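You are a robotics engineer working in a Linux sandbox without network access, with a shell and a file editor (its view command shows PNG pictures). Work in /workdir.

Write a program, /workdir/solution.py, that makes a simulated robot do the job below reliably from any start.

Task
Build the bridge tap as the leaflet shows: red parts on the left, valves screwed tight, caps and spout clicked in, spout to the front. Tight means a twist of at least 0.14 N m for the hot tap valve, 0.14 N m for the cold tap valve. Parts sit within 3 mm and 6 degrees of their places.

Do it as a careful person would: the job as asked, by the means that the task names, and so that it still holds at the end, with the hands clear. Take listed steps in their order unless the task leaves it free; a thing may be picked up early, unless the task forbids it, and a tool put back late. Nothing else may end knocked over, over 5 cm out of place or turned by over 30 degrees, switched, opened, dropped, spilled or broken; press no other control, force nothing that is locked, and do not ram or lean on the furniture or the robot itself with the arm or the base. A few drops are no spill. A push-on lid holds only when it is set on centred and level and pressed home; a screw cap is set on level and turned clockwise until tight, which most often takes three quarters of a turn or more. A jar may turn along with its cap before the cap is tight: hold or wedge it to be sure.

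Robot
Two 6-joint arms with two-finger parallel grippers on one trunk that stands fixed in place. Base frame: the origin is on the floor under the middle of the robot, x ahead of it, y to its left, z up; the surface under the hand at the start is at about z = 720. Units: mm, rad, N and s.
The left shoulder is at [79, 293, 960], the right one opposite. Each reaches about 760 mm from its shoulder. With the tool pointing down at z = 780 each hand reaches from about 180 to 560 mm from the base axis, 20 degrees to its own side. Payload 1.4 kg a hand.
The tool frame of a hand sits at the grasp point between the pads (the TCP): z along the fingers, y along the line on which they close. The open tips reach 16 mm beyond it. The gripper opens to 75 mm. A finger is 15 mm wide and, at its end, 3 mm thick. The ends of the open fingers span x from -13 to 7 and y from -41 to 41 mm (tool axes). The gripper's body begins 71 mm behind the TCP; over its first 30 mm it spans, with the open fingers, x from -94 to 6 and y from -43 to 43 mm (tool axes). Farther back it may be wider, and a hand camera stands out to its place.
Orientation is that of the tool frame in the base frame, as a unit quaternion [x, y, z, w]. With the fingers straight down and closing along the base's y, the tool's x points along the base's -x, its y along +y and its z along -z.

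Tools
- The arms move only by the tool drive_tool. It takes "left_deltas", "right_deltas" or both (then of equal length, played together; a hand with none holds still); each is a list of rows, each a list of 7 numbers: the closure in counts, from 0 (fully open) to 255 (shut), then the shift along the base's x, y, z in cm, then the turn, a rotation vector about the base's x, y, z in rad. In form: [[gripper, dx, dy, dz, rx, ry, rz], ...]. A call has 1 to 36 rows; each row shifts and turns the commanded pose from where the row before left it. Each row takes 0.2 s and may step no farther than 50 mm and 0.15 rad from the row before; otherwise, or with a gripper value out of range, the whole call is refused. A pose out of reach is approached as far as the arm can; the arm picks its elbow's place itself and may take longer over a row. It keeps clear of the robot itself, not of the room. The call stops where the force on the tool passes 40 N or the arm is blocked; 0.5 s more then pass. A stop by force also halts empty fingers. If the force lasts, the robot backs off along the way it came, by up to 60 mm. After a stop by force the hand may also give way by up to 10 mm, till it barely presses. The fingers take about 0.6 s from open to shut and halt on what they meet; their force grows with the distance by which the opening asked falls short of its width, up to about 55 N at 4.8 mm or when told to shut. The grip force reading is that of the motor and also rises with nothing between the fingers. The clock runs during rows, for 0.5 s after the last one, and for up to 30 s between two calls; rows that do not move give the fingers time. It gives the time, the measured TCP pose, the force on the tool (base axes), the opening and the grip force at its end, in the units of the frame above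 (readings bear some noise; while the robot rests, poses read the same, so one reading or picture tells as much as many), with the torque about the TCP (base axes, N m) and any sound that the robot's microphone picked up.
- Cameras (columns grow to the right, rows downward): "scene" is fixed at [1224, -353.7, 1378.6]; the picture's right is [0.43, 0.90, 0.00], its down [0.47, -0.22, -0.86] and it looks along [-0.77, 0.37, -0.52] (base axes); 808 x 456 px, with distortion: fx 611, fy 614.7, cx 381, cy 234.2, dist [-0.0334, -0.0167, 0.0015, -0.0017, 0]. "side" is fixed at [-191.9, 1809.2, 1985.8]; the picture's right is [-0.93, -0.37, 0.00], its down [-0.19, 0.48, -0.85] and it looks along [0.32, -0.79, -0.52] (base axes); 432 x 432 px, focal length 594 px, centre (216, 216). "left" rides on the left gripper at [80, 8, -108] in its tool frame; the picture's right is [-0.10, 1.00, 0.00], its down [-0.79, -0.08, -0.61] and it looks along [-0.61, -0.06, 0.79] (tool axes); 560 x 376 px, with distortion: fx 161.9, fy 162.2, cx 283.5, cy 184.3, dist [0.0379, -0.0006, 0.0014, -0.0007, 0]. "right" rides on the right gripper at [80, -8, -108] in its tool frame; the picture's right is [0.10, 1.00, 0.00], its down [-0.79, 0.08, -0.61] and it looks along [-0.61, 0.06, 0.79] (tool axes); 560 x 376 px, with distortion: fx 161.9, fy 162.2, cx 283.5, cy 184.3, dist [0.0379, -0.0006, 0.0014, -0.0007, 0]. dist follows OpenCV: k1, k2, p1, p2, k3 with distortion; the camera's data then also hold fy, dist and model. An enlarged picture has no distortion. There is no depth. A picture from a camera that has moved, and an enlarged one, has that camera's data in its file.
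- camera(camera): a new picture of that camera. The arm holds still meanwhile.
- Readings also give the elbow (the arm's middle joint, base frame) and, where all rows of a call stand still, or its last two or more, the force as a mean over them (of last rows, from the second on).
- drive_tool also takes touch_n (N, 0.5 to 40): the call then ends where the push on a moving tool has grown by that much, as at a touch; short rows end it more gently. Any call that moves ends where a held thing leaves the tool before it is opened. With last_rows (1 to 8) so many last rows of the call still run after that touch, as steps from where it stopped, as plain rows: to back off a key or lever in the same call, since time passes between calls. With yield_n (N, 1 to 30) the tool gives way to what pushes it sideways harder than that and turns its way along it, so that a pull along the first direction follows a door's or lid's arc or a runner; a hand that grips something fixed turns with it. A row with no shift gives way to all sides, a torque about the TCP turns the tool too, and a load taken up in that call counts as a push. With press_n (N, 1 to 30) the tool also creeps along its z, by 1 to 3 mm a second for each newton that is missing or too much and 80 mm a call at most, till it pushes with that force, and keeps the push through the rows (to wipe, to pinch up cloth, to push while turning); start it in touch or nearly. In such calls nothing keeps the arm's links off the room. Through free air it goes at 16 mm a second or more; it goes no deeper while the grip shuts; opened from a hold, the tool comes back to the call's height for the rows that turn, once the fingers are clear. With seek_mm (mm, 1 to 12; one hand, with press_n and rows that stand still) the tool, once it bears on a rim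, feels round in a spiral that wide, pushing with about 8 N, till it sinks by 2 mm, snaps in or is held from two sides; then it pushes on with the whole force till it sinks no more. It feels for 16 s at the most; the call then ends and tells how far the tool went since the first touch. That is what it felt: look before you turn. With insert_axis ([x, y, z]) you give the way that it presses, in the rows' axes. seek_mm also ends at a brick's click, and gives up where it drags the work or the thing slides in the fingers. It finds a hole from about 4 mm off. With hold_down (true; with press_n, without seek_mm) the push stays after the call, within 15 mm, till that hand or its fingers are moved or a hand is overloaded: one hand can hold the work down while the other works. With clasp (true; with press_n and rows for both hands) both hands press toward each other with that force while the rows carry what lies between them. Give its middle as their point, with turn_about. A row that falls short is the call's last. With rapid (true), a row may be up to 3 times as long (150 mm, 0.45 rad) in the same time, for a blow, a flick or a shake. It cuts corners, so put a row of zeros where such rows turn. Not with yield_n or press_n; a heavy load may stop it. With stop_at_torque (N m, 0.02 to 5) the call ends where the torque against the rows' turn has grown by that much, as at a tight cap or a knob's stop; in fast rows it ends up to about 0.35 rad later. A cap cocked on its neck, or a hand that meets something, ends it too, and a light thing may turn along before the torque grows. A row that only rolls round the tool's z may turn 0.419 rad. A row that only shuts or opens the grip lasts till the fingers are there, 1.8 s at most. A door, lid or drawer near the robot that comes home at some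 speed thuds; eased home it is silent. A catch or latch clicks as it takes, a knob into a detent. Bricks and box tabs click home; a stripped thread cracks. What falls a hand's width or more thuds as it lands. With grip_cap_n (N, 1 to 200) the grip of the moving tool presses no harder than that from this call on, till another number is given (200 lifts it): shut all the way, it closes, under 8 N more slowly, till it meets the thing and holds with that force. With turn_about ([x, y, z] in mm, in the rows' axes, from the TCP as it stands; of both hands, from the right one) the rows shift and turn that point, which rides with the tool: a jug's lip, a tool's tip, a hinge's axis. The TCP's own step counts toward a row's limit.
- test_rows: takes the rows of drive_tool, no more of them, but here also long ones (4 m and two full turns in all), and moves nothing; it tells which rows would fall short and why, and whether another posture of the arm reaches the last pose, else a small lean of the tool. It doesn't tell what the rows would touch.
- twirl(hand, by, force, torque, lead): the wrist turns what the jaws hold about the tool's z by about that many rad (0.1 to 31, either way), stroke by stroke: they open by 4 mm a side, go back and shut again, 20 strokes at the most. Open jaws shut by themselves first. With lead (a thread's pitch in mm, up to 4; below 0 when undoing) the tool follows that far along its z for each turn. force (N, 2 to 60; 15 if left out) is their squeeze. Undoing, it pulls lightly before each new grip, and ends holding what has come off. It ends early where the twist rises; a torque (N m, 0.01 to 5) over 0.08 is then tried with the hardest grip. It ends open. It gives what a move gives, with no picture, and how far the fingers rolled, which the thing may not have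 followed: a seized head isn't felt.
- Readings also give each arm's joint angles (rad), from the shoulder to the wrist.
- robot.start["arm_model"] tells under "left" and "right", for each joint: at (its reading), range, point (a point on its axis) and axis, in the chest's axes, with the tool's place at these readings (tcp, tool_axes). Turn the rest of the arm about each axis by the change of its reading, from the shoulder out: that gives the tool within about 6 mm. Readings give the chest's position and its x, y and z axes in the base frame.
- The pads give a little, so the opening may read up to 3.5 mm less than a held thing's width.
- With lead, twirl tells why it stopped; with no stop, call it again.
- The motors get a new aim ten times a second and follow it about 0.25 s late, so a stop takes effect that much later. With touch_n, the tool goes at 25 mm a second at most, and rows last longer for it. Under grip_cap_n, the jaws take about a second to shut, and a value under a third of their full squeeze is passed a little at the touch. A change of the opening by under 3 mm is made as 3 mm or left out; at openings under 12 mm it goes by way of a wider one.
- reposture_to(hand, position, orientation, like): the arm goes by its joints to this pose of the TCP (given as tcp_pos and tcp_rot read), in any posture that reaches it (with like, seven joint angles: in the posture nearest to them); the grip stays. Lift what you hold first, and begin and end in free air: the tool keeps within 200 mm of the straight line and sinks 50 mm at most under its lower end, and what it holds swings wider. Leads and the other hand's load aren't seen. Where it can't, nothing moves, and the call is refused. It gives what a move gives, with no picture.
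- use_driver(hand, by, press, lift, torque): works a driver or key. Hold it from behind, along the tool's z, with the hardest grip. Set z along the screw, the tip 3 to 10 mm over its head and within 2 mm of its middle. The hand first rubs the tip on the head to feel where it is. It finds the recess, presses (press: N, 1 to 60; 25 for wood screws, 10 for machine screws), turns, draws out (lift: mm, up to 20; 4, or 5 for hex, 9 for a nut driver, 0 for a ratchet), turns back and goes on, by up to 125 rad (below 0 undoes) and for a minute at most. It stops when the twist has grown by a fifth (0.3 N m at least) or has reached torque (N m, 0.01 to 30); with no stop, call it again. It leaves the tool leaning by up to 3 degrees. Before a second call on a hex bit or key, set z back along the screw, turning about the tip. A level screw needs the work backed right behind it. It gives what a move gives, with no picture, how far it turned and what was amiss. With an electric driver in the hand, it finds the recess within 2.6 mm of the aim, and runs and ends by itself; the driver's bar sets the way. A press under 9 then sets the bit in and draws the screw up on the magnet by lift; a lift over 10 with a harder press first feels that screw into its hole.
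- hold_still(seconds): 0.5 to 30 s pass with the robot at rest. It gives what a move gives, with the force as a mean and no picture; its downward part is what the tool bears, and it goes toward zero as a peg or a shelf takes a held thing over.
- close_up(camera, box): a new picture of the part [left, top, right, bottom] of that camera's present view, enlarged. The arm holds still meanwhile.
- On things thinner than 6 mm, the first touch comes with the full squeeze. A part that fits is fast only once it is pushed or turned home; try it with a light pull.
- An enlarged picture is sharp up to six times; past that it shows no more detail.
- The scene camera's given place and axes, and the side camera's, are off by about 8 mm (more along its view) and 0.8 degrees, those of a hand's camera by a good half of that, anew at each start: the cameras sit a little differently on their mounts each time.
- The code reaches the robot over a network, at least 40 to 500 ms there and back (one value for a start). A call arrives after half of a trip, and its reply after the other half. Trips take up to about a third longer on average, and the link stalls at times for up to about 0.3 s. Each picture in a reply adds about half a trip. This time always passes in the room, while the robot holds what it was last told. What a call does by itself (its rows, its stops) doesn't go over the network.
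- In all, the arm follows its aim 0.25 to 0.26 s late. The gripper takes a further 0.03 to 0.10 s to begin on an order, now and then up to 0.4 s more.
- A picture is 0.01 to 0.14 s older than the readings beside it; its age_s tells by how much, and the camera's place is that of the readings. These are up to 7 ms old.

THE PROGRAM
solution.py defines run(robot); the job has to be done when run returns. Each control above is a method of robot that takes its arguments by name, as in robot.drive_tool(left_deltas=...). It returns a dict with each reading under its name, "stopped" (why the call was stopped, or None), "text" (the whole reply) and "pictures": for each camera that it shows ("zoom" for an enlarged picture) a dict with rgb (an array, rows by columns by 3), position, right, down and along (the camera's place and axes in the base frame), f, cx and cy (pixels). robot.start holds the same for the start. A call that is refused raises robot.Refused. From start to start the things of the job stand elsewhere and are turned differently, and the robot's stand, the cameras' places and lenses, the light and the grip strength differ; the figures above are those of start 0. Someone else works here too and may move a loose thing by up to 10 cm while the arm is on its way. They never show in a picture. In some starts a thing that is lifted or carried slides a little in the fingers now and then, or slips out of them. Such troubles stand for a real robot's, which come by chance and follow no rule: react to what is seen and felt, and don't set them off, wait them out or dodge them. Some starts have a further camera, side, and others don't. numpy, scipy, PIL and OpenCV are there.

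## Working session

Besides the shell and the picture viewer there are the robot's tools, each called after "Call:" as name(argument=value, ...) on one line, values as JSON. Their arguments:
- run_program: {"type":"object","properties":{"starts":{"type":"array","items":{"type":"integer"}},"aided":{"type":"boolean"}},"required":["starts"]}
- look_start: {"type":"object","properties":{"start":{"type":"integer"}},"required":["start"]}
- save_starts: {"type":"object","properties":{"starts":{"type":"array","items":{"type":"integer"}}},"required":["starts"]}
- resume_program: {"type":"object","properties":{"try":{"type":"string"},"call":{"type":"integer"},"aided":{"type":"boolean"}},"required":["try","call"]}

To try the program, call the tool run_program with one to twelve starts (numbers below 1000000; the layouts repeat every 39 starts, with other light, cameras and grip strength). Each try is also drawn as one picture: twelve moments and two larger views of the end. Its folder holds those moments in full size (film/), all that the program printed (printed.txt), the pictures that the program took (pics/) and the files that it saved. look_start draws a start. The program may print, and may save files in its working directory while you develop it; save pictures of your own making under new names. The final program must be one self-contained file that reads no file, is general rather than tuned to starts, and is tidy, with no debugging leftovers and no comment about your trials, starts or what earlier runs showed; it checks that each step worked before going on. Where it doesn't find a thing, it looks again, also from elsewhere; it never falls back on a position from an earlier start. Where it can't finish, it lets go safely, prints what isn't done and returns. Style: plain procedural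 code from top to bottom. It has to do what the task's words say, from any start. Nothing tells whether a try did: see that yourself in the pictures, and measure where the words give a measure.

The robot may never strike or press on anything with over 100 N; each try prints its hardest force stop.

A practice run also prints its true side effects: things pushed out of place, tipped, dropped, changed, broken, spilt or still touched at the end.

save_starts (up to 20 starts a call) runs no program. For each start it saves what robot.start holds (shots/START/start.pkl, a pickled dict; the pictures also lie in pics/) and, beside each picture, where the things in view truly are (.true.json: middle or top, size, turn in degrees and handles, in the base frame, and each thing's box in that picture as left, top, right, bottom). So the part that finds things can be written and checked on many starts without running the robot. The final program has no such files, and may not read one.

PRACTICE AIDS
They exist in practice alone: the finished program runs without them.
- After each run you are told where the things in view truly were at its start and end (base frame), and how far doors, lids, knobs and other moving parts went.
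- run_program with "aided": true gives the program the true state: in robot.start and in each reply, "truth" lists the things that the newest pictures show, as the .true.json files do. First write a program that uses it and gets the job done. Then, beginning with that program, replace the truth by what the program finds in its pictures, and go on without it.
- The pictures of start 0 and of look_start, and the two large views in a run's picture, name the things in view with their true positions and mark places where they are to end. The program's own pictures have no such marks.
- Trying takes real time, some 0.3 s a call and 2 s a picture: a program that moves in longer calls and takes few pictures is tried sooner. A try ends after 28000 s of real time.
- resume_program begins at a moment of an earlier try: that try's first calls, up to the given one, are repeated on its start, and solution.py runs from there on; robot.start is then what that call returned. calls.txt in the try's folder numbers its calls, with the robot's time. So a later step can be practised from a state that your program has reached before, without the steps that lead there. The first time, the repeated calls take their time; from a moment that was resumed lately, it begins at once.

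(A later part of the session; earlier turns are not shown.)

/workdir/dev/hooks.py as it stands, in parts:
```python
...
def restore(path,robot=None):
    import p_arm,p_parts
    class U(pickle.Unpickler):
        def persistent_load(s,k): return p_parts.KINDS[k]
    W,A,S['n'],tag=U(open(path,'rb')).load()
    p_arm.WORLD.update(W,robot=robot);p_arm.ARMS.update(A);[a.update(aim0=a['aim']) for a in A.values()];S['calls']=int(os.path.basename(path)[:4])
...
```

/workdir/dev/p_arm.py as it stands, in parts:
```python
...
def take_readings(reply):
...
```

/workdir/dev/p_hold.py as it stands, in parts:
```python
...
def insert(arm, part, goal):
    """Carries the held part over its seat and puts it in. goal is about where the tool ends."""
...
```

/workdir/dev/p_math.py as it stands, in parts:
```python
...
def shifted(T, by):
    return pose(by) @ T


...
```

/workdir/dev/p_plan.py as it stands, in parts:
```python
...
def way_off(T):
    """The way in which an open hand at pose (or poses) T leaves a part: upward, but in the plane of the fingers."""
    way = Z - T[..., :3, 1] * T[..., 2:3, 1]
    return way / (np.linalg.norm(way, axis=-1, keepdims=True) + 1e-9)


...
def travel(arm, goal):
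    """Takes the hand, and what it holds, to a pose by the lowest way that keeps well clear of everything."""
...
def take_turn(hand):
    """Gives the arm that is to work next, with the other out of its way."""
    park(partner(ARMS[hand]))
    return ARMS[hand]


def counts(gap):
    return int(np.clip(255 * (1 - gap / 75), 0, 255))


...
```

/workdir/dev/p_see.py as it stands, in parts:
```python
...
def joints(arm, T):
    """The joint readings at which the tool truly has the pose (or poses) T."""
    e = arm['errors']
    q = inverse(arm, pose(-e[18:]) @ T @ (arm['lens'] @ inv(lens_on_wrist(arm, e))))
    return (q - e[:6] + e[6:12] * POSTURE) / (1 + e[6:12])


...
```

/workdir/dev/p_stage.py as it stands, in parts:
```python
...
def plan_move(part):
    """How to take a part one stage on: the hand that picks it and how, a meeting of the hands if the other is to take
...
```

```bash
cd /workdir/dev; cat p_fit.py p_see.py
```

```text
from p_solid import *

# ---------------------------------------------------------------- fitting outlines to pictures

def make_view(picture):
    """A picture without distortion, with its camera pose and its maps of colour edges."""
    axes = np.array([picture['right'], picture['down'], picture['along']], float).T
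    u, _, v = np.linalg.svd(axes)
    rgb = np.asarray(picture['rgb'], np.float32)
    tone = np.sqrt(cv2.GaussianBlur(rgb, (0, 0), .9) + 8) * 16
    r, g, b = cv2.split(tone)
    layers = cv2.merge([(r + g + b) * .25, (r + g) * .6 - b * 1.2, (r - g) * 1.1])
    dx, dy = cv2.Sobel(layers, -1, 1, 0, scale=.125), cv2.Sobel(layers, -1, 0, 1, scale=.125)
    xx, yy, xy = (dx * dx).sum(2), (dy * dy).sum(2), (dx * dy).sum(2)
    faint = max(1.0, 5 * float(np.percentile(xx + yy, 30)))
    return dict(T=pose(picture['position'], u @ v), f=float(picture['f']), rgb=rgb,
                c=np.array([picture['cx'], picture['cy']], float) - .5,
                edges=cv2.merge([xx - yy, 2 * xy, xx + yy]) / faint)


def sample(image, uv):
    flat = np.ascontiguousarray(uv.reshape(len(uv), -1, 2), np.float32)
    return cv2.remap(image, flat, None, cv2.INTER_LINEAR).reshape(uv.shape[:-1] + image.shape[2:])


def across(view, T, points, tangents):
    """Pixels of outline points, and the picture's directions across the outline there."""
    uv = project(view, apply(T, points))[0]
    d = project(view, apply(T, points + .1 * tangents))[0] - uv
    d /= np.linalg.norm(d, axis=1)[:, None] + 1e-9
    return uv, np.c_[-d[:, 1], d[:, 0]]


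def edges_near(view, uv, normal, reach):
    """Offsets and weights of the like-directed edges on a short line across each outline point."""
    steps = np.arange(-reach - 1, reach + 2)
    e = sample(view['edges'], uv[:, None] + normal[:, None] * steps[:, None])
    aligned = e[..., 0] * (normal[:, :1] ** 2 - normal[:, 1:] ** 2) + e[..., 1] * 2 * normal[:, :1] * normal[:, 1:]
    size = np.sqrt(np.maximum(aligned + e[..., 2], 0) / 2)
    a, b, c = size[:, :-2], size[:, 1:-1], size[:, 2:]
    peak = (b >= a) & (b > c)
    weight = np.clip(aligned / (e[..., 2] + 2), 0, 1)[:, 1:-1] ** 3 * peak
    return steps[1:-1] + .5 * (a - c) / np.where(peak, a - 2 * b + c, -1) * peak, weight


def pixel_rates(view, T, points, normal, pivot):
    """How fast outline points cross the picture as the thing shifts, and turns about the pivot."""
    world = apply(T, points)
    c = apply(inv(view['T']), world)
    g = np.c_[normal, -(normal * c[:, :2]).sum(1) / c[:, 2]] * (view['f'] / c[:, 2:]) @ view['T'][:3, :3].T
    return np.c_[g, np.cross(world - pivot, g)]


def fit(solids, T, views, doubt, pivot=None, screens=(), reach=8, prior=None):
    """Moves a thing from pose T till its outline lies on the edges of the views. doubt is the spread of the prior
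    pose (three shifts, three turns about the pivot). Gives the pose, the share of outline found and the spread left."""
    prior = T if prior is None else prior
    local = np.zeros(3) if pivot is None else pivot
    stiffness = np.diag(1 / np.square(doubt))
    share, info = 0.0, stiffness
    for width in [w for w in (reach, reach / 2) if w > 3] + [3, 2]:
        pivot, rates, offsets, weights = apply(T, local), [], [], []
        for view in views:
            points, tangents = outline(solids, T, view, screens)
            if len(points) > 8:
                uv, normal = across(view, T, points, tangents)
                offset, weight = edges_near(view, uv, normal, int(1.5 * width) + 1)
                rates.append(pixel_rates(view, T, points, normal, pivot))
                offsets.append(offset)
                weights.append(weight)
        if not rates:
            return T, 0.0, np.array(doubt, float)
        rates, offsets, weights = map(np.concatenate, (rates, offsets, weights))
        off = np.r_[pivot - apply(prior, local), rotvec(T[:3, :3] @ prior[:3, :3].T)]
        step = np.zeros(6)
        for sigma in width * np.array([.6, .5, .42, .36, .3, .3]):
            miss = offsets - (rates @ step)[:, None]
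            belief = weights * np.exp(-.5 * (miss / sigma) ** 2)
            total = belief.sum(1)
            trust = total / (total + .15) / (3 * sigma ** 2)
            info = rates.T @ (rates * trust[:, None]) + stiffness
            pull = rates.T @ (trust * (belief * miss).sum(1) / (total + 1e-9)) - stiffness @ (off + step)
            step += np.linalg.solve(info, pull)
        share = float((weights * np.exp(-.5 * (offsets - (rates @ step)[:, None]) ** 2)).max(1).mean())
        T = shifted(turned(T, step[3:], pivot), step[:3])
    return T, share, np.sqrt(np.diag(np.linalg.inv(info)))


def coarse_map(view, blur):
    if ('coarse', blur) not in view:
        e = view['edges']
        soft = e[..., :2] / (e[..., 2:] + 6 + cv2.GaussianBlur(e[..., 2], (0, 0), 2.5)[..., None])
        view['coarse', blur] = cv2.GaussianBlur(soft, (0, 0), blur * .7)
    return view['coarse', blur]


def slide(solids, T, view, radius, pivot, screens=(), blur=2, keep=1):
    """The best places for a thing when it is slid across the view by up to radius (mm): (score, pose) each."""
    points, tangents = outline(solids, T, view, screens)
    if len(points) < 12:
        return []
    some = np.linspace(0, len(points) - 1, min(len(points), 220)).astype(int)
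    uv, n = across(view, T, points[some], tangents[some])
    scale = view['f'] / project(view, apply(T, pivot))[1]
    half = int(radius * scale / blur) + 1
    edge = half * blur
    field = coarse_map(view, blur)
    padded = cv2.copyMakeBorder(field, edge, edge + 1, edge, edge + 1, cv2.BORDER_CONSTANT)
    score = np.zeros((2 * half + 1, 2 * half + 1, 2), np.float32)
    wanted = np.c_[n[:, 0] ** 2 - n[:, 1] ** 2, 2 * n[:, 0] * n[:, 1]].astype(np.float32)
    for (u, v), w in zip(np.round(uv).astype(int), wanted):
        score += padded[v:v + 2 * edge + 1:blur, u:u + 2 * edge + 1:blur] * w
    score = score.sum(2) / len(uv)
    v, u = np.nonzero(score >= cv2.dilate(score, np.ones((5, 5), np.uint8)))
    best = np.argsort(-score[v, u])[:keep]
    return [(float(score[v[k], u[k]]), shifted(T, view['T'][:3, :2] @ [u[k] - half, v[k] - half] * blur / scale))
            for k in best]
from p_arm import *
from p_parts import *

# ---------------------------------------------------------------- where the hands truly are

POSTURE = np.array([0, .3, 0, -1, 0, 0])
ARM_DOUBT = np.r_[np.full(6, .03), np.full(6, .006), 6, 6, 6, .012, .012, .012, 2, 2, 2]


def set_up_cameras(robot):
    for hand, arm in ARMS.items():
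        picture = robot.start['pictures'][hand]
        arm['optics'] = {key: picture[key] for key in ('f', 'fy', 'cx', 'cy', 'dist')}
        arm['size'] = np.array(picture['rgb'].shape[1::-1], float)
        arm['mount'] = inv(forward(arm, arm['q'])[0]) @ make_view(picture)['T']
        arm.update(lens=arm['mount'], errors=np.zeros(21), sightings={}, part=None)


def lens_on_wrist(arm, errors):
    return arm['mount'] @ pose(errors[12:15], rot(errors[15:18]))


def camera_pose(arm, q, errors):
    """errors: the joints' offsets and scales, the camera's shift and turn on its mount, the shift of the arm's foot."""
    T = forward(arm, q + errors[:6] + errors[6:12] * (q - POSTURE))[0]
    return shifted(T, errors[18:]) @ lens_on_wrist(arm, errors)


def tool(arm, q=None):
    return camera_pose(arm, arm['q'] if q is None else q, arm['errors']) @ inv(arm['lens'])


def joints(arm, T):
    """The joint readings at which the tool truly has the pose (or poses) T."""
    e = arm['errors']
    q = inverse(arm, pose(-e[18:]) @ T @ (arm['lens'] @ inv(lens_on_wrist(arm, e))))
    return (q - e[:6] + e[6:12] * POSTURE) / (1 + e[6:12])


def calibrate():
    """Finds the errors of both arms, and the level deck's place, that best explain all sightings of the deck."""
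    def deck(x):
        return pose(x[42:45], rot(Z * x[45]))

    def misses(x):
        found = []
        for arm, errors in zip(ARMS.values(), x[:42].reshape(2, 21)):
            found.append(errors / ARM_DOUBT)
            for q, seen in arm['sightings'].items():
                D = inv(deck(x)) @ camera_pose(arm, np.array(q), errors) @ seen
                found.append(np.r_[D[:3, 3] / .7, rotvec(D[:3, :3]) / .003])
        return np.concatenate(found)

    x = np.r_[ARMS['left']['errors'], ARMS['right']['errors'], WORLD['deck'][:3, 3], heading(WORLD['deck'][:3, 0])]
    scale = np.r_[ARM_DOUBT, ARM_DOUBT, 5, 5, 5, .01]
    for loss in ('linear', 'cauchy'):
        x = least_squares(misses, x, x_scale=scale, loss=loss, f_scale=2.5, max_nfev=6).x
    ARMS['left']['errors'], ARMS['right']['errors'], WORLD['deck'] = x[:21], x[21:42], deck(x)
    log('calibrated', [len(a['sightings']) for a in ARMS.values()], 'rms', np.sqrt(np.mean(misses(x) ** 2)), 'deck', x[42:])  # dev


# ---------------------------------------------------------------- pictures

def pixels(arm, camera, points):
    c = apply(inv(camera), points)
    o = arm['optics']
    x = c[..., :2] / np.maximum(c[..., 2:], 20)
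    r2 = np.minimum((x * x).sum(-1, keepdims=True), 6)
    return x * (1 + o['dist'][0] * r2 + o['dist'][1] * r2 * r2) * [o['f'], o['fy']] + [o['cx'], o['cy']]


def look(arm, points, margin=8):
    """An enlarged picture from the hand's camera that takes in these points, and margin (mm) round them."""
    camera = camera_pose(arm, arm['q'], arm['errors'])
    uv = np.clip(pixels(arm, camera, points), 0, arm['size'])
    extra = margin * arm['optics']['f'] / np.linalg.norm(np.mean(points, 0) - camera[:3, 3])
    size = arm['size'] * np.clip(((np.ptp(uv, axis=0) + 2 * extra) / arm['size']).max(), .17, 1)
    corner = np.clip((uv.min(0) + uv.max(0) - size) / 2, 0, arm['size'] - size)
    reply = WORLD['robot'].close_up(camera=arm['hand'], box=[int(v) for v in np.r_[corner, corner + size]])
    view = make_view(reply['pictures']['zoom'])
    view.update(T=camera, q=arm['q'], tool=tool(arm), hand=moved(make_gripper(arm['gap']), tool(arm), False))
    return view


def seek(solids, T, views, doubt, pivot, screens=(), radius=8, twists=()):
    """Fits a thing that is near pose T, also from other places across the first view and under the given twists."""
    starts = [T]
    for twist in [np.zeros(3), *twists]:
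        found = slide(solids, turned(T, twist, apply(T, pivot)), views[0], radius, pivot, screens, 3, 1 if len(twists) else 2)
        starts += [S for _, S in found]
    fits = [fit(solids, S, views, doubt, pivot, screens, 10) for S in starts]
    best = max(range(len(fits)), key=lambda k: fits[k][1] + .02 * (k == 0))
    return fits[best][:2]


def sight_fingers(arm):
    """Finds how the camera truly sits behind the open fingers."""
    fingers = make_fingers(arm['gap'])
    view = look(arm, apply(tool(arm), [(6, -46, 16), (6, 46, 16), (-15, -46, -15), (-15, 46, -15)]), 6)
    view['T'] = arm['mount']
    nearer = [shifted(np.eye(4), arm['mount'][:3, 2] * d) for d in (-8, 0, 8)]
    T, share = max((seek(fingers, S, [view], [8, 8, 8, .006, .002, .006], PAD, radius=18) for S in nearer), key=lambda f: f[1])
    show(view, [(fingers, T)], 'fingers %.2f %s' % (share, T[:3, 3].round(1)))  # dev
    if share > arm.get('lens_share', .4):
        arm['lens'], arm['lens_share'] = inv(T) @ arm['mount'], share
    return share > .62


def fit_deck(view, starts, radius):
    """The deck's best pose in a picture, sought round each of the starts, and how well it fits there (0 to 1)."""
    found = [(score, S) for T in starts for score, S in slide(DECK, T, view, radius, np.zeros(3), view['hand'], 3)
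             if len(outline(DECK, S, view, view['hand'])[0]) > 100]
    fits = [(starts[0], 0)]
    for _, T in sorted(found, key=lambda f: -f[0])[:14]:
        for reach in (14, 8):
            T, share, _ = fit(DECK, T, [view], [30, 30, 30, .06, .06, .06], None, view['hand'], reach)
        details = fit(DECK[1:], T, [view], [.01] * 3 + [1e-5] * 3, None, view['hand'] + moved(DECK[:1], T), 2)[1]
        fits.append((T, (share + details) / 2))
    return max(fits, key=lambda f: f[1])


def sight_deck(arm, view, radius):
    """Enters a picture of the bare deck as a sighting for the calibration, or betters it if it is one already.
    radius: how far (mm) the deck may be from where it is thought to be."""
    D = view['T'] @ inv(camera_pose(arm, view['q'], arm['errors'])) @ WORLD['deck']
    starts = [shifted(turned(D, turn * radius / 900, D[:3, 3]), view['T'][:3, 2] * farther * radius / 3)
              for turn in np.array(list(itertools.product((0, -1, 1), repeat=3))) for farther in (0, -1, 1)]
    T, share = fit_deck(view, starts, radius)
    show(view, [(DECK, T)], 'deck %.2f %s' % (share, (T - D)[:3, 3].round(1)))  # dev
    if share > view.get('share', .42):
        view['share'] = share
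        arm['sightings'][tuple(view['q'])] = inv(view['T']) @ T
```

```bash
cd /workdir/dev; cat p_find.py; cat /workdir/lg.sh; cat trace_print.py; cat b.py
```

```text
from p_work import *

# ---------------------------------------------------------------- finding the loose parts

BLOCK = BOARD + 22  # the top of the block in which the valves stand
CELL = 2.0  # mm, of the plans drawn from pictures
LIKELY, SURE = 25, 55  # weights of evidence

# The ways in which a part can lie: its lean in degrees, and how many headings are worth trying.
LIES = dict(flange=[(0, 1), (180, 1)], shroud=[(0, 1), (180, 1), (100, 10)], handle=[(0, 6)], valve=[(0, 3), (90, 16)],
            cap=[(0, 1), (180, 1), (90, 8)], bush=[(0, 1), (180, 1), (83, 12)])
LARGE_LIES = dict(body=[(0 * X, BOARD - 7), (np.pi / 2 * Y, TABLE + 5)],
                  spout=[(side * np.pi / 2 * X, BOARD + 3) for side in (1, -1)])


def red_end(view, T, screens):
    """Above 0 where the body's left pillar has the red band: the farther from 0, the surer."""
    ring = np.array([(np.cos(a), np.sin(a), 0) for a in np.arange(24) * np.pi / 12])
    total = 0
    for side in (1, -1):
        band, below = (apply(T, r * ring + [0, 90 * side, z]) for r, z in ((16.3, 58.5), (17.8, 44)))
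        shown = in_view(view, band, 2) & ~hidden(moved(KINDS['body']['solids'], T) + screens, band, view['T'][:3, 3])
        green = sample(tints(view), project(view, np.array([below, band]))[0])[..., 3]
        total += side * (green[0] - green[1])[shown].sum()
    return total


def over_board(points):
    """How far inside the board's edge points are (below 0: outside), across and along it."""
    return BOARD_HALF - np.abs(apply(inv(WORLD['deck']), points)[..., :2] - BOARD_MIDDLE)


def at_height(view, point, height):
    """Where the line of sight to a point meets a height over the deck's top."""
    eye = view['T'][:3, 3]
    return eye + (point - eye) * (WORLD['deck'][2, 3] + height - eye[2]) / (point[..., 2:] - eye[2])


def rested(view, kind, R, point, floor):
    """The pose of a part that rests on a floor, turned by R, with its middle on the line of sight to a point."""
    height = floor - ((kind['skin'] - kind['middle']) @ R[2]).min()
    return pose(at_height(view, point, height) - R @ kind['middle'], R)


def plan_grid(middle, half, cell):
    x, y = np.meshgrid(*(np.arange(m - h, m + h, cell) for m, h in zip(middle, half)), indexing='ij')
    return np.stack([x, y, np.full(x.shape, WORLD['deck'][2, 3] + BOARD + 3)], -1)


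def find_spots(view, known, middle, half):
    """Points of a zone where the picture has edges in all directions that no known thing explains, strongest first."""
    points = plan_grid(middle, half, CELL)
    uv = project(view, points)[0]
    yellow, red, _, green = cv2.split(sample(tints(view), uv))
    tone = sample(np.log(cv2.GaussianBlur(view['rgb'], (0, 0), 1) + 25).mean(2), uv)
    free = in_view(view, points, 3) & ~hidden(known, points.reshape(-1, 3), view['T'][:3, 3]).reshape(tone.shape)
    free &= ~((green > -.07) & (yellow > .2) & (tone < cv2.blur(tone, (15, 15)) - .1))
    free = cv2.erode(free.astype(np.uint8), np.ones((5, 5)))
    plan = cv2.merge([tone, 1.5 * yellow, np.maximum(red, 0)])
    dx, dy = cv2.Sobel(plan, -1, 1, 0, scale=.125), cv2.Sobel(plan, -1, 0, 1, scale=.125)
    weight = free / ((dx * dx + dy * dy).sum(2) + .08 ** 2)
    xx, yy, xy = (cv2.GaussianBlur((a * b).sum(2) * weight, (0, 0), 7 / CELL) for a, b in ((dx, dx), (dy, dy), (dx, dy)))
    busy = cv2.GaussianBlur((xx + yy) / 2 - np.hypot((xx - yy) / 2, xy), (0, 0), 6 / CELL)
    peaks = (busy >= cv2.dilate(busy, np.ones((15, 15)))) & (busy > .06)
    return list(points[peaks][np.argsort(-busy[peaks])])


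def guesses(view, sort, spot):
    """The ways in which a part of this sort could rest at a spot: its turn, and the height of its floor."""
    D, edge = WORLD['deck'], over_board(spot).argmin()
    inside, out = over_board(spot)[edge], D[:3, edge] * np.sign((apply(inv(D), spot)[:2] - BOARD_MIDDLE)[edge])
    on_deck = (np.abs(apply(inv(D), at_height(view, spot, 8))[:2]) < [60, 145]).all()
    floors = [BOARD] * int(inside > -25) + [TABLE] * int(inside < 15) + [0] * int(on_deck)
    for degrees, count in LIES[sort]:
        period = 2 * np.pi / (KINDS[sort]['order'] or 1 if degrees == 0 else 1)
        for yaw in np.arange(count) * period / count:
            R = rot(Z * yaw) @ rot(X * np.radians(degrees))
            for floor in floors + [BLOCK - 20] * (sort == 'valve' and degrees == 0):
                yield R, floor
            for tilt in (.4, .63) if -45 < inside < 20 and degrees % 180 == 0 and sort != 'valve' else ():
                yield rot(np.cross(Z, out) * tilt) @ R, TABLE


def block_under(T):
    return moved([box(-21, 21, -32, 32, -22, -.5, False)], pose(T[:3, 3], WORLD['deck'][:3, :3]))


def judge(view, sort, T, screens):
    """Fits a part that is about at pose T. Gives the weight of evidence, its kind, pose and colour (above 0: red)."""
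    kind, large = KINDS[sort], sort not in LIES
    tilt = .1 if large or not is_level(T) else .01
    doubt = [6, 6, 6 if large else 2, tilt, tilt, .15]
    T, share, _ = fit(kind['solids'], T, [view], doubt, kind['middle'], screens, 14 if large else 7)
    spacing = np.linalg.norm(apply(T, kind['middle']) - view['T'][:3, 3]) / view['f'] * 6
    evidence = spacing * len(outline(kind['solids'], T, view, screens)[0]) * (share - .33)
    yellow, paint = colours(view, kind, T, screens)
    brass = (yellow[paint == 0] > .3).sum() / ((paint == 0).sum() + 1)
    evidence -= 150 * max(0, brass - .25 if sort in ('bush', 'cap') else .45 - brass)
    if sort == 'valve' or sort == 'cap' and T[2, 2] > .5:
        evidence += 30 if abs(paint.sum()) > .04 * len(paint) + 1 else -100
    if sort != 'valve' and not large and over_board(at_height(view, apply(T, kind['middle']), BOARD))[0] < -5 < (T - WORLD['deck'])[0, 3]:
        evidence -= 100
    return evidence / 3 if large else evidence - 25 * (T[2, 2] < .5), sort, T, paint.sum()


def identify(view, spot, known):
    """The small part that best explains what the picture shows at a spot."""
    found = [(-99,)]
    for sort in LIES:
        kind, starts = KINDS[sort], []
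        for R, floor in guesses(view, sort, spot):
            T = rested(view, kind, R, spot, floor)
            screens = known + block_under(T) * (floor == BLOCK - 20)
            for score, T in slide(kind['solids'], T, view, 20, kind['middle'], screens):
                starts.append((score, rested(view, kind, R, apply(T, kind['middle']), floor), floor))
        for _, T, floor in sorted(starts, key=lambda s: -s[0])[:4]:
            found.append(judge(view, sort, T, known + block_under(T) * (floor == BLOCK - 20)))
    return max(found, key=lambda f: f[0])


def guess_large(view, sort, known, middle, half):
    """The poses at which the body or the spout would best cover the brass in a zone of the picture."""
    kind = KINDS[sort]
    brass = cv2.GaussianBlur(np.clip((tints(view)[..., 0] - .27) / .3, 0, 1), (0, 0), 2)
    points = kind['skin'][::len(kind['skin']) // 70] - kind['middle']
    anchor = points[np.linalg.norm(points, axis=1).argmin()]
    grid = plan_grid(middle, half, 7).reshape(-1, 3)
    grid = grid[(sample(brass, project(view, grid[None])[0])[0] > .25) & ~hidden(known, grid, view['T'][:3, 3])]
    found = []
    for lie, floor in LARGE_LIES[sort] if len(grid) else ():
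        for yaw in np.arange(0, 2 * np.pi, .13):
            R = rot(Z * yaw) @ rot(lie)
            height = floor + (anchor - kind['skin'] + kind['middle']).dot(R[2]).max()
            middles = at_height(view, grid, height) - R @ anchor
            score = sample(brass, project(view, middles[:, None] + points @ R.T)[0]).mean(1)
            found.append((score.max(), pose(middles[score.argmax()] - R @ kind['middle'], R)))
    return [T for score, T in sorted(found, key=lambda f: -f[0])[:6] if score > .3]


def find_large(view, sort, known, middle, half):
    kind, found = KINDS[sort], [(-99,)]
    for T in guess_large(view, sort, known, middle, half):
        found += [judge(view, sort, S, known) for _, S in slide(kind['solids'], T, view, 9, kind['middle'], known)]
    return max(found, key=lambda f: f[0])


def middle_of(part):
    return apply(part['T'], part['kind']['middle'])


def loose_parts():
    return [p for p in WORLD['parts'] if not p['seated'] and all(p is not arm['part'] for arm in ARMS.values())]


def note(evidence, sort, T, paint):
    """Enters a find in the list of parts, in place of a weaker one if need be."""
    kind = KINDS[sort]
    T = levelled(T, kind['middle']) if is_level(T) else T
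    rivals = [p for p in loose_parts() if p['T'] is not None and (
        distance(moved(kind['solids'], T), apply(p['T'], p['kind']['skin'])) < -1).mean() > .1
        or p['T'] is not None and np.linalg.norm(middle_of(p) - apply(T, kind['middle'])) < 15]
    slots = [p for p in loose_parts() if p['sort'] == sort and (sort not in ('cap', 'valve') or p['side'] * paint >= 0)]
    if not slots or any(p['evidence'] > evidence for p in rivals):
        return
    for p in rivals:
        p['T'] = None
    part = min(slots, key=lambda p: -1 if p['T'] is None else p['evidence'])
    if part['T'] is None or part['evidence'] < evidence:
        part.update(T=T, evidence=evidence)
        height = middle_of(part)[2] - WORLD['deck'][2, 3]
        if sort == 'valve' and is_level(T) and abs(height - BLOCK - 14) < 5 or sort == 'spout' and height > BOARD + 15:
            WORLD['rests'] = WORLD['rests'] + (block_under(T) if sort == 'valve' else rests_under(T))


def rests_under(T):
    low, high = sorted(-np.sign(T[2, 1]) * np.array([10, 24]))
    return moved([box(-16, 16, low, high, 50, 60, False), box(-145, 20, low, high, 138, 148, False)], T)


def is_sure(part):
    return part['T'] is not None and part['evidence'] > SURE


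def known_things():
    return things(*[p for p in loose_parts() if not is_sure(p)])


def red_ends(arm, T):
    """Looks closely at both pillars of the body. Gives how surely the red one is on its left, and its bettered pose."""
    kind = KINDS['body']
    views = [look(arm, apply(T, [(0, y, 0), (0, y, 70)]), 20) for y in (-90, 90)]
    T = fit(kind['solids'], T, views, [3, 3, 3, .03, .03, .03], kind['middle'], views[0]['hand'], 10)[0]
    red = sum(red_end(view, T, view['hand']) for view in views)
    [show(view, [(kind['solids'], T)], 'ends %.1f' % red) for view in views]  # dev
    return red, T


def scan(arm, middle, half, on_deck):
    """Finds the parts in a zone that the hand's camera overlooks."""
    view = look(arm, plan_grid(middle, half, 20).reshape(-1, 3), 10)
    hands = view['hand'] + hand_solids(partner(arm))
    show(view, [(known_things(), np.eye(4))], 'scan %s' % np.round(middle))  # dev
    for part in loose_parts():
        if part['sort'] in LARGE_LIES and not is_sure(part):
            find = find_large(view, part['sort'], hands + deck_block()[:1] + known_things(), middle, half)
            if find[0] > LIKELY:
                show(view, [(part['kind']['solids'], find[2])], 'find %s %.0f %s' % (find[1], find[0], find[2][:3, 3].round()))  # dev
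                if part['sort'] == 'body':
                    red, T = red_ends(arm, find[2])
                    find = min(find[0], LIKELY + 15 * abs(red)), 'body', T @ spin(np.pi * (red < 0)), 0
                note(*find)
    close = None
    for spot in find_spots(view, hands + known_things() + ([] if on_deck else deck_block()), middle, half)[:14]:
        around = spot + 36 * np.r_[np.eye(3), -np.eye(3)[:2]]
        wanted = any(p['sort'] in LIES and not is_sure(p) for p in loose_parts())
        if wanted and not hidden(known_things(), spot[None], view['T'][:3, 3]):
            if close is None or not in_view(close, around).all():
                close = look(arm, around)
            find = identify(close, spot, hands + known_things())
            show(close, [(KINDS[find[1]]['solids'], find[2])] if len(find) > 1 else [], 'spot %s: %s' % (spot[:2].round(), len(find) > 1 and '%s %.0f T%.0f %s' % (find[1], find[0], np.degrees(lean(find[2])), find[2][:3, 3].round())))  # dev
            if find[0] > LIKELY:
                note(*find)


def overlook(arm, points, over):
    """The tool pose, near the point over or short of it, from which most of the points show, and from nearest."""
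    gripper = make_gripper(75)
    places = over + np.array(list(itertools.product(np.arange(-360, 41, 30), (-50, 0, 50), (0, 50))))
    poses = np.array([tool_pose(p, share * heading(p - arm['hub']), pitch) for share in (.3, .8)
                      for pitch in np.arange(7) * .17 for p in places if p[0] > 230])
    scores = comfort(joints(arm, poses))
    usable = np.flatnonzero(scores > -15)
    for k in usable[np.minimum(*room(poses[usable], np.full(len(usable), 75), surroundings())) > 12]:
        own = apply(inv(poses[k]), points)
        shown = (np.abs(pixels(arm, arm['lens'], own) / arm['size'] - .5) < .48).all(1)
        shown &= ~hidden(gripper, own, arm['lens'][:3, 3])
        scores[k] += 100 + 100 * shown.mean() - np.linalg.norm(own - arm['lens'][:3, 3], axis=1).mean() / 12
    log('overlook', arm['hand'], over, poses[scores.argmax()][:3, 3], np.arccos(-poses[scores.argmax()][2, 2]), scores.max())  # dev
    return poses[scores.argmax()] if scores.max() > 0 else None


def survey(wanted, near, thorough=False):
    """Looks over the bench zone by zone, from y = near on, till the wanted parts are surely found."""
    x, y, z = WORLD['deck'][:3, 3]
    zones = [(ahead, side, (150, 160), 0) for side in (-370, -120, 120, 370) for ahead in (-240, 0)]
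    if thorough:
        zones = [(ahead, side, (120, 160), aside) for side in (-400, -130, 130, 400) for aside in (-110, 110)
                 for ahead in (-340, -150, 30)]
    zones.sort(key=lambda zone: (zone[1] * (near - y) <= 0, abs(y + zone[1] - near)))
    for ahead, side, half, aside in zones:
        if not all(is_sure(part) for part in wanted):
            hand, middle = 'left' if side > 0 else 'right', [x + ahead, y + side]
            goal = overlook(ARMS[hand], plan_grid(middle, half, 40).reshape(-1, 3) + 20, [x + ahead, y + side + aside, z + 200])
            if goal is not None:
                arm = take_turn(hand)
                arm['grip'] = 0
                travel(arm, goal)
                scan(arm, middle, half, thorough)
    log('SURVEY', *['%s%s' % (p['name'], '?' if p['T'] is None else '%d:%d,%d,%d,T%d' % (p['evidence'], *middle_of(p), np.degrees(lean(p['T'])))) for p in loose_parts()])  # dev
    return all(is_sure(part) for part in wanted)
#!/bin/bash
# lg.sh RUN_START [from_call] [to_call] [exclude regex]
awk -v a=${2:-0} -v b=${3:-99999} '{c=substr($1,2)+0; if(c>=a&&c<=b) print}' /workdir/runs/$1/log.txt | grep -Ev "${4:- steer }" | sed 's/  */ /g' | cut -c1-${W:-170}
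import sys,pickle,numpy as np
np.set_printoptions(precision=3,suppress=True,linewidth=200)
f=open('/workdir/runs/%s/trace.pkl'%sys.argv[1],'rb');a,b=int(sys.argv[2]),int(sys.argv[3])
while True:
    try: d=pickle.load(f)
    except EOFError: break
    if a<=d['call']<=b: print(d['call'],d['hand'][0],d['rows'],'q',d['q'],'miss',((d['goal']-d['q'])*1000).round().astype(int),'F',np.round(d['force'][:3]).astype(int))
import sys;sys.path.insert(0,'/workdir/dev')
from sv import *
import time,os
os.chdir('/workdir');sys.path.insert(0,'.');import lay
def setup(s):
    class R: start=pickle.load(open('shots/%d/start.pkl'%s,'rb'))
    set_up_arms(R);set_up_cameras(R)
    truth=lay.truth(s)
    if s==32: truth=[t for t in load(32)['views'][0]['truth'] if 'oak' in t['name']]+truth
    dk=np.array([t['centre'] for t in truth if 'oak' in t['name']][0])-[0,0,2]
    WORLD.update(deck=pose(dk),parts=list_parts(),rests=[],blocked=[]);survey_stub(truth)
    for p in WORLD['parts']:
        p['evidence']=99
        if p['sort'] in('spout','valve'): continue
        t=min(truth,key=lambda t:np.linalg.norm(np.array(t['centre'])[:2]-middle_of(p)[:2])+99*(p['sort'] not in t['name']));c=np.array(t['centre'],float)
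        if t['tilt']:
            R=p['T'][:3,:3]
            if p['sort']=='body' and t['tilt']<10: R=rot(np.cross(Z,-R[:,1]*np.sign(R[0,1]))*np.radians(t['tilt']))@R
            elif p['sort']=='body': R=rot(Z*np.radians(t['yaw']+90))@rot(Y*np.pi/2*SIDE)
            else: R=rot(-Y*np.radians(t['tilt']))@R
            p['T']=pose(c-R@p['kind']['middle'],R)
SIDE=-1
if __name__=='__main__':
  hooks.S['quiet']=True
  for s in map(int,sys.argv[1:]):
    setup(s);t=time.time();o=[]
    for p in WORLD['parts']:
        w=''
        for n in range(5):
            plan=plan_move(p);w+='%s%s%.0f'%(plan['arm']['hand'][0].upper(),'x'*bool(plan['meeting']),max(-99,plan['score']))
            if plan['stand']: p['T']=plan['stand']['T'];p['moves']+=1;w+='>'
            else: break
        p['T']=seat_of(p);p['seated']=True;o.append(p['sort'][:2]+':'+w)
    print(s,' '.join(o),'%.0fs'%(time.time()-t),flush=True)
```

```bash
cd /workdir; W=170 ./lg.sh 031_start36 118 280 "paint|spot|scan|overlook| #" | head -90; python3 dev/trace_print.py 031_start36 132 152
```

```text
[118 262] steer 1 [-0.65 -0.29 -0.81 -0.03 0.05 0. ]
[119 263] gripped cold flange 52.80 54
[120 266] travel right [553.6 -71.35 841.09] rows 15 spare 2.00
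[122 270] line up 0 off [-1.61 -4.81] 18.85 tilt [-0.08 -0.09 -0. ]
[123 272] steer 1 [-0.32 0.83 -0.03 -0.39 -0.19 -0.05]
[124 274] steer 0 [-0.49 -0.62 -0.16 -0.09 -0.02 -0.04]
[125 274] line up 1 off [0.34 0.87] 7.03 tilt [-0.26 0.09 0. ]
[125 274] MARK lined cold flange cpu 70
[134 285] MARK body cpu 71
[134 285] PLAN body -41.02 left [231.23 9.91 739.47] 328 (np.int64(0), np.int64(611)) -9.47 -inf
[134 285] travel right [ 270. -470. 989.47] rows 20 spare 5.00
[135 292] travel left [262.4 71.13 797.34] rows 31 spare 2.00
[143 312] steer 4 [-16.4 -27.91 -1.08 -0.32 1.27 -8.6 ]
[150 327] steer 5 [ -62.34 -106.21 -11.31 0.19 2.55 -16.75]
[150 327] gripped body 52.00 35
[151 328] REPLY ['stopped in row 3 (left hand): the force on the tool passed its limit at 40 N (the readings are from after the stop); the commanded pose is now the measu
[153 332] MARK body cpu 72
[153 332] PLAN body -48.50 left [231.23 9.91 739.47] 328 (np.int64(0), np.int64(611)) -16.95 -inf
[153 332] travel left [261.06 72.84 796.34] rows 12 spare 0.77
[155 336] MARK body cpu 74
[155 336] travel left [254.64 190.41 969.47] rows 19 spare 5.00
[159 343] SURVEY body167:314,178,739,T89 hot valve124:653,-172,775,T0 cold valve126:653,-236,775,T0 hot shroud129:577,-173,747,T0 cold shroud154:516,-204,748,T0 hot handl
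[159 343] PLAN body -25.66 left [250.13 190.64 721.47] 328 (np.int64(0), np.int64(144)) -4.48 -inf
[159 343] travel left [287.17 181.49 798.5 ] rows 11 spare 2.00
[166 361] steer 4 [-12.72 -31.25 -2.6 1.61 0.92 -6.82]
[173 377] steer 5 [-25.49 -69.36 -12.29 1.86 1.49 -9.07]
[173 377] gripped body 52.00 35
[175 381] MARK body cpu 78
[175 381] PLAN body -32.20 left [250.13 290.64 721.47] 328 (np.int64(0), np.int64(169)) -14.29 -inf
[175 381] travel left [287.61 196.6 795.63] rows 8 spare 2.00
[182 397] steer 4 [-26.33 -72.24 -15.85 2.23 -3.02 -13.86]
[190 419] steer 5 [ -58.98 -229.33 -73.41 2.28 -7.84 -26.24]
[190 419] gripped body 52.00 35
[192 423] MARK body cpu 81
[192 423] PLAN body -32.50 right [250.13 190.19 721.47] 328 (np.int64(1), np.int64(588)) -11.77 -inf
[192 423] travel left [270. 470. 989.47] rows 18 spare 5.00
[193 425] travel right [287.21 186.99 799.99] rows 33 spare 2.00
[197 438] steer 0 [-0.45 0.37 0.31 0.09 0.25 0.06]
[202 444] steer 3 [ 0.3 0.52 -0.23 -0. -0.17 -0.07]
[203 446] gripped body 33.80 35
[204 449] travel right [254.29 182.99 837.92] rows 26 spare 1.99
[207 460] steer 0 [0.01 0.74 0.21 0.83 0.01 0.1 ]
[208 461] put down, over by 4.77
[212 466] MARK body cpu 84
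[212 466] PLAN body -5.67 left None 0 (np.int64(0), np.int64(477)) -3.33 -2.35
[212 466] travel right [ 270. -470. 989.47] rows 28 spare 5.00
[213 474] travel left [251.98 186.41 846.48] rows 29 spare 5.00
[222 500] steer 4 [ 24.95 -238.06 -7.82 -7.05 30.19 61.78]
[223 500] MARK body cpu 84
[223 500] travel left [254.64 190.41 969.47] rows 36 spare 5.00
[228 510] SURVEY body108:248,180,761,T0 hot valve124:653,-172,775,T0 cold valve126:653,-236,775,T0 hot shroud129:577,-173,747,T0 cold shroud154:516,-204,748,T0 hot handle
[228 510] PLAN body -5.69 left None 0 (np.int64(0), np.int64(477)) -3.35 -2.35
[228 510] travel left [249.6 184.85 843.5 ] rows 20 spare 4.69
[235 528] steer 4 [ 2.69 -12.61 1.48 1.95 -0.13 1.43]
[242 541] steer 5 [ -2.05 -24.6 3.74 3.22 1.81 2.18]
[242 541] gripped body 52.00 35
[244 543] MARK body cpu 85
[244 543] PLAN body -10.88 left None 0 (np.int64(0), np.int64(574)) -7.11 -3.77
[244 543] travel left [247.25 188.59 839.97] rows 14 spare 1.65
[248 551] REPLY ['stopped in row 3 (left hand): the force on the tool passed its limit at 121 N (the readings are from after the stop); the commanded pose is now the meas
[252 558] steer 4 [ 1.73 2.48 4.16 2.61 -0.67 0.4 ]
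[256 564] steer 2 [-0.81 -0.24 -0.02 -0.72 0.34 0.03]
[257 564] gripped body 33.80 35
[258 567] travel left [547.81 24.17 888.97] rows 26 spare 2.00
[260 574] line up 0 off [-7.62 -1.17] 12.67 tilt [0.42 0.32 0.2 ]
[262 577] steer 2 [-0.61 0.38 0.07 -0.72 0.81 -0.61]
[263 577] line up 1 off [1.8 0.94] 8.96 tilt [-0.88 1.01 -0.3 ]
[266 582] steer 3 [ 2.26 -0.71 1.36 -0.81 -0.13 -0.31]
[267 582] line up 2 off [-2.45 0.87] 4.61 tilt [-1.26 0.15 -0.33]
[270 586] steer 3 [ 0.44 0.05 0.61 -0.52 0.49 -0.47]
[271 586] line up 3 off [-0.65 -0.3 ] 7.05 tilt [-0.68 0.42 0.08]
[271 586] MARK lined body cpu 87
[273 588] press 3 3 1
[274 594] REPLY ['stopped in row 23 (left hand): the arm was blocked; the commanded pose is now the measured one'] [[2.2, -1.3, -4.1], [-0.03, -0.18, 0.05], [0.6, -0.8, -
133 r 8 q [ 0.409  1.057 -0.764 -0.646  0.047  0.117] miss [-1 -8  7 -6  0  0] F [-4 -2 -2]
135 r 20 q [-0.699 -0.068  0.287 -0.451  0.004  0.035] miss [-3  0  4 -8  2  3] F [ 1 -1  1]
137 l 31 q [-1.091  0.429  0.581 -0.923  0.321 -1.801] miss [-81  29   6 -15  15 -92] F [0 0 2]
139 l 7 q [-1.071  0.489  0.63  -1.014  0.332 -1.805] miss [-101   31    7  -35    4  -88] F [1 0 2]
140 l 4 q [-1.038  0.501  0.632 -1.012  0.344 -1.782] miss [-93   8  -1 -13 -13 -62] F [0 1 1]
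141 l 4 q [-1.002  0.508  0.633 -1.014  0.345 -1.765] miss [-96   3  -2  -6  -6 -52] F [0 1 0]
142 l 4 q [-0.967  0.51   0.636 -1.011  0.346 -1.749] miss [-95   2   0 -10  -5 -48] F [-1  0  0]
143 l 4 q [-0.932  0.52   0.636 -1.006  0.345 -1.733] miss [-95  -9   4 -12  -4 -45] F [-1  2 -1]
145 l 27 q [-1.02   0.551  0.677 -1.09   0.393 -1.785] miss [-138   31  -10  -49  -58 -115] F [2 1 7]
146 l 4 q [-0.944  0.557  0.679 -1.095  0.392 -1.766] miss [-136    7   -2  -15  -23  -55] F [ 0 -1  2]
147 l 4 q [-0.859  0.563  0.677 -1.097  0.402 -1.749] miss [-146   -1    3   -6  -26  -41] F [-1  1  2]
148 l 4 q [-0.768  0.569  0.668 -1.098  0.401 -1.733] miss [-151   -5   15   -5  -13  -33] F [0 1 1]
149 l 4 q [-0.673  0.573  0.653 -1.093  0.377 -1.719] miss [-154   -5   25  -10   13  -28] F [-1  0  2]
150 l 4 q [-0.577  0.571  0.615 -1.066  0.358 -1.709] miss [-156   -3   52  -33   13  -22] F [-3 -1  4]
```

```bash
cd /workdir/runs/031_start36; ls; sed -n 135,141p calls.txt | cut -c1-400; grep -n -i -E "short|reach" calls.txt printed.txt | head
```

```text
calls.txt
film
film.png
log.txt
m
pics
printed.txt
solution.py
trace.pkl
v
135 292.1 s drive_tool
136 297.5 s drive_tool
137 301.6 s drive_tool
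138 301.7 s close_up
139 303.7 s drive_tool
140 305.6 s drive_tool
141 307.7 s drive_tool
```

```bash
cd /workdir; cp solution.py dev/wrapper.py; cat > solution.py <<'E'
import sys; sys.path.insert(0,'/workdir/dev')
import hooks, pickle
from p_main import *
def run(robot):
    hooks.restore('/workdir/runs/031_start36/m/0134.pkl',robot)
    print(robot.start['text'])
    take_readings(robot.start)
    class R:
        Refused=robot.Refused
        def __getattr__(s,k):
            def f(**o):
                r=getattr(robot,k)(**o)
                if k!='close_up': print(k,[l for l in r['text'].split('\n') if ':' not in l[:22] or 'short' in l or 'reach' in l], r.get('stopped'), [x for x in r if not x.startswith(('left','right'))])
                return r
            return f
    WORLD['robot']=R()
    part=WORLD['parts'][2]
    plan=plan_move(part)
    arm=take_turn('left')
    goal=plan['grip']
    print(goal, joints(arm,goal))
    arm['grip']=counts(52)
    travel(arm, shifted(goal, RISE * way_off(goal)))
    print(WORLD['reply']['text'])
    r=robot.test_rows(left_deltas=[[0,0,-1,0,0,0,0]]*5)
    print(r['text'], list(r))
E
```

```text
(no output)
```

Call:
resume_program(try="031_start36", call=134, aided=true)

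```text
start 36: the program ran to its end; ended at 302 s after 4 calls; force stops 0; side effects: none; picture: runs/032_start36/film.png
truly, at the start (base frame, mm): deck flange middle [327.0, 292.0, 726.0], turned 46.0 degrees; deck flange middle [421.0, 355.0, 744.0], turned -177.0 degrees; bridge body middle [295.0, 84.0, 738.0], turned -87.0 degrees; valve shroud middle [575.0, -185.0, 750.0], turned -90.0 degrees; cross handle middle [342.0, -231.0, 728.0], turned -85.0 degrees; valve shroud middle [515.0, -214.0, 750.0], turned -128.0 degrees; cross handle middle [458.0, -336.0, 746.0], turned 176.0 degrees; spout bush middle [405.0, 281.0, 755.0], turned 23.0 degrees; hot tap valve middle [655.0, -185.0, 774.0], turned -90.0 degrees; hot index cap middle [420.0, -185.0, 744.0], turned -90.0 degrees; cold tap valve middle [655.0, -250.0, 774.0], turned -90.0 degrees; cold index cap middle [420.0, -245.0, 744.0], turned -90.0 degrees; swan neck spout middle [611.0, 287.0, 760.0], turned 111.0 degrees; oak tap deck middle [560.0, 10.0, 770.0], turned -90.0 degrees; tap kit board middle [540.0, 10.0, 740.0], turned -90.0 degrees
truly, at the end (base frame, mm): deck flange middle [560.0, 100.0, 774.0], turned 17.0 degrees; deck flange middle [559.0, -80.0, 774.0], turned 124.0 degrees; bridge body middle [295.0, 84.0, 738.0], turned -87.0 degrees; valve shroud middle [575.0, -185.0, 750.0], turned -90.0 degrees; cross handle middle [342.0, -231.0, 728.0], turned -85.0 degrees; valve shroud middle [515.0, -214.0, 750.0], turned -128.0 degrees; cross handle middle [458.0, -336.0, 746.0], turned 176.0 degrees; spout bush middle [405.0, 281.0, 755.0], turned 23.0 degrees; hot tap valve middle [655.0, -185.0, 774.0], turned -90.0 degrees; hot index cap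 middle [420.0, -185.0, 744.0], turned -90.0 degrees; cold tap valve middle [655.0, -250.0, 774.0], turned -90.0 degrees; cold index cap middle [420.0, -245.0, 744.0], turned -90.0 degrees; swan neck spout middle [611.0, 287.0, 760.0], turned 112.0 degrees; tap kit board middle [540.0, 10.0, 740.0], turned -90.0 degrees; oak tap deck middle [560.0, 10.0, 770.0], turned -90.0 degrees
5.03 times; it has an f, cx and cy of its own
[134 0] PLAN body -41.02 left  [231.23   9.91 739.47] 328 (np.int64(0), np.int64(611)) -9.47 -inf
[134 0] travel right [ 270.   -470.    989.47] rows 20 spare 5.00
drive_tool ["right joints allow a turn about the tool's z of: [2.269, -2.094]"] None ['stopped', 'text', 'time_s', 'chest position', 'chest axes', 'truth', 'pictures']
[[  0.97   0.07   0.23 261.41]
 [  0.01  -0.96   0.27  84.16]
 [  0.24  -0.26  -0.93 749.08]
 [  0.     0.     0.     1.  ]] [-1.16  0.58  0.67 -1.15  0.34 -1.91]
[134 0] travel left [262.4   71.13 797.34] rows 31 spare 2.00
drive_tool ["left joints allow a turn about the tool's z of: [0.873, -3.316]"] None ['stopped', 'text', 'time_s', 'chest position', 'chest axes', 'truth', 'pictures']
drive_tool ["left hand out of reach, approached as far as the arm can: row 17 (row 17: the arm would meet the robot's body; short by 11.0 mm and 0.07 rad)", "left joints allow a turn about the tool's z of: [0.175, 0.0]"] None ['stopped', 'text', 'time_s', 'chest position', 'chest axes', 'truth', 'pictures']
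time_s: 302.1
left_tcp_pos: [281.5, 75.1, 806.3]
left_tcp_rot: [0.979, 0.117, 0.133, -0.096]
left_contact_force: [0.5, -0.3, 2.1]
left_torque: [0.04, 0.1, 0.04]
left_finger_gap: 52.0
left_gripper_force: 0.0
left_joint angles: [1.091, 0.429, 0.0, 2.149, 0.653, 1.888, -1.798]
left_elbow: [120.2, 185.0, 1200.0]
left hand out of reach, approached as far as the arm can: row 17 (row 17: the arm would meet the robot's body; short by 11.0 mm and 0.07 rad)
right_tcp_pos: [263.5, -472.1, 984.3]
right_tcp_rot: [0.322, 0.939, -0.04, 0.11]
right_contact_force: [0.0, 0.7, -1.9]
right_torque: [0.04, 0.04, 0.01]
right_finger_gap: 70.7
right_gripper_force: 0.1
right_joint angles: [-0.7, -0.072, 0.0, 1.862, 1.117, 1.566, -0.038]
right_elbow: [61.2, -301.0, 1222.9]
left joints allow a turn about the tool's z of: [0.175, 0.0]
chest position: [-0.1, -0.2, 960.1]
chest axes: [[1.0, 0.0, 0.0], [0.0, 1.0, 0.0], [0.0, 0.0, 1.0]]
left hand would fall short: row 3 (row 3: the arm would meet the robot's body; short by 4.0 mm and 0.0 rad; another posture of the arm reaches the last pose) ['stopped', 'text', 'left hand would fall short', 'truth', 'pictures']
```

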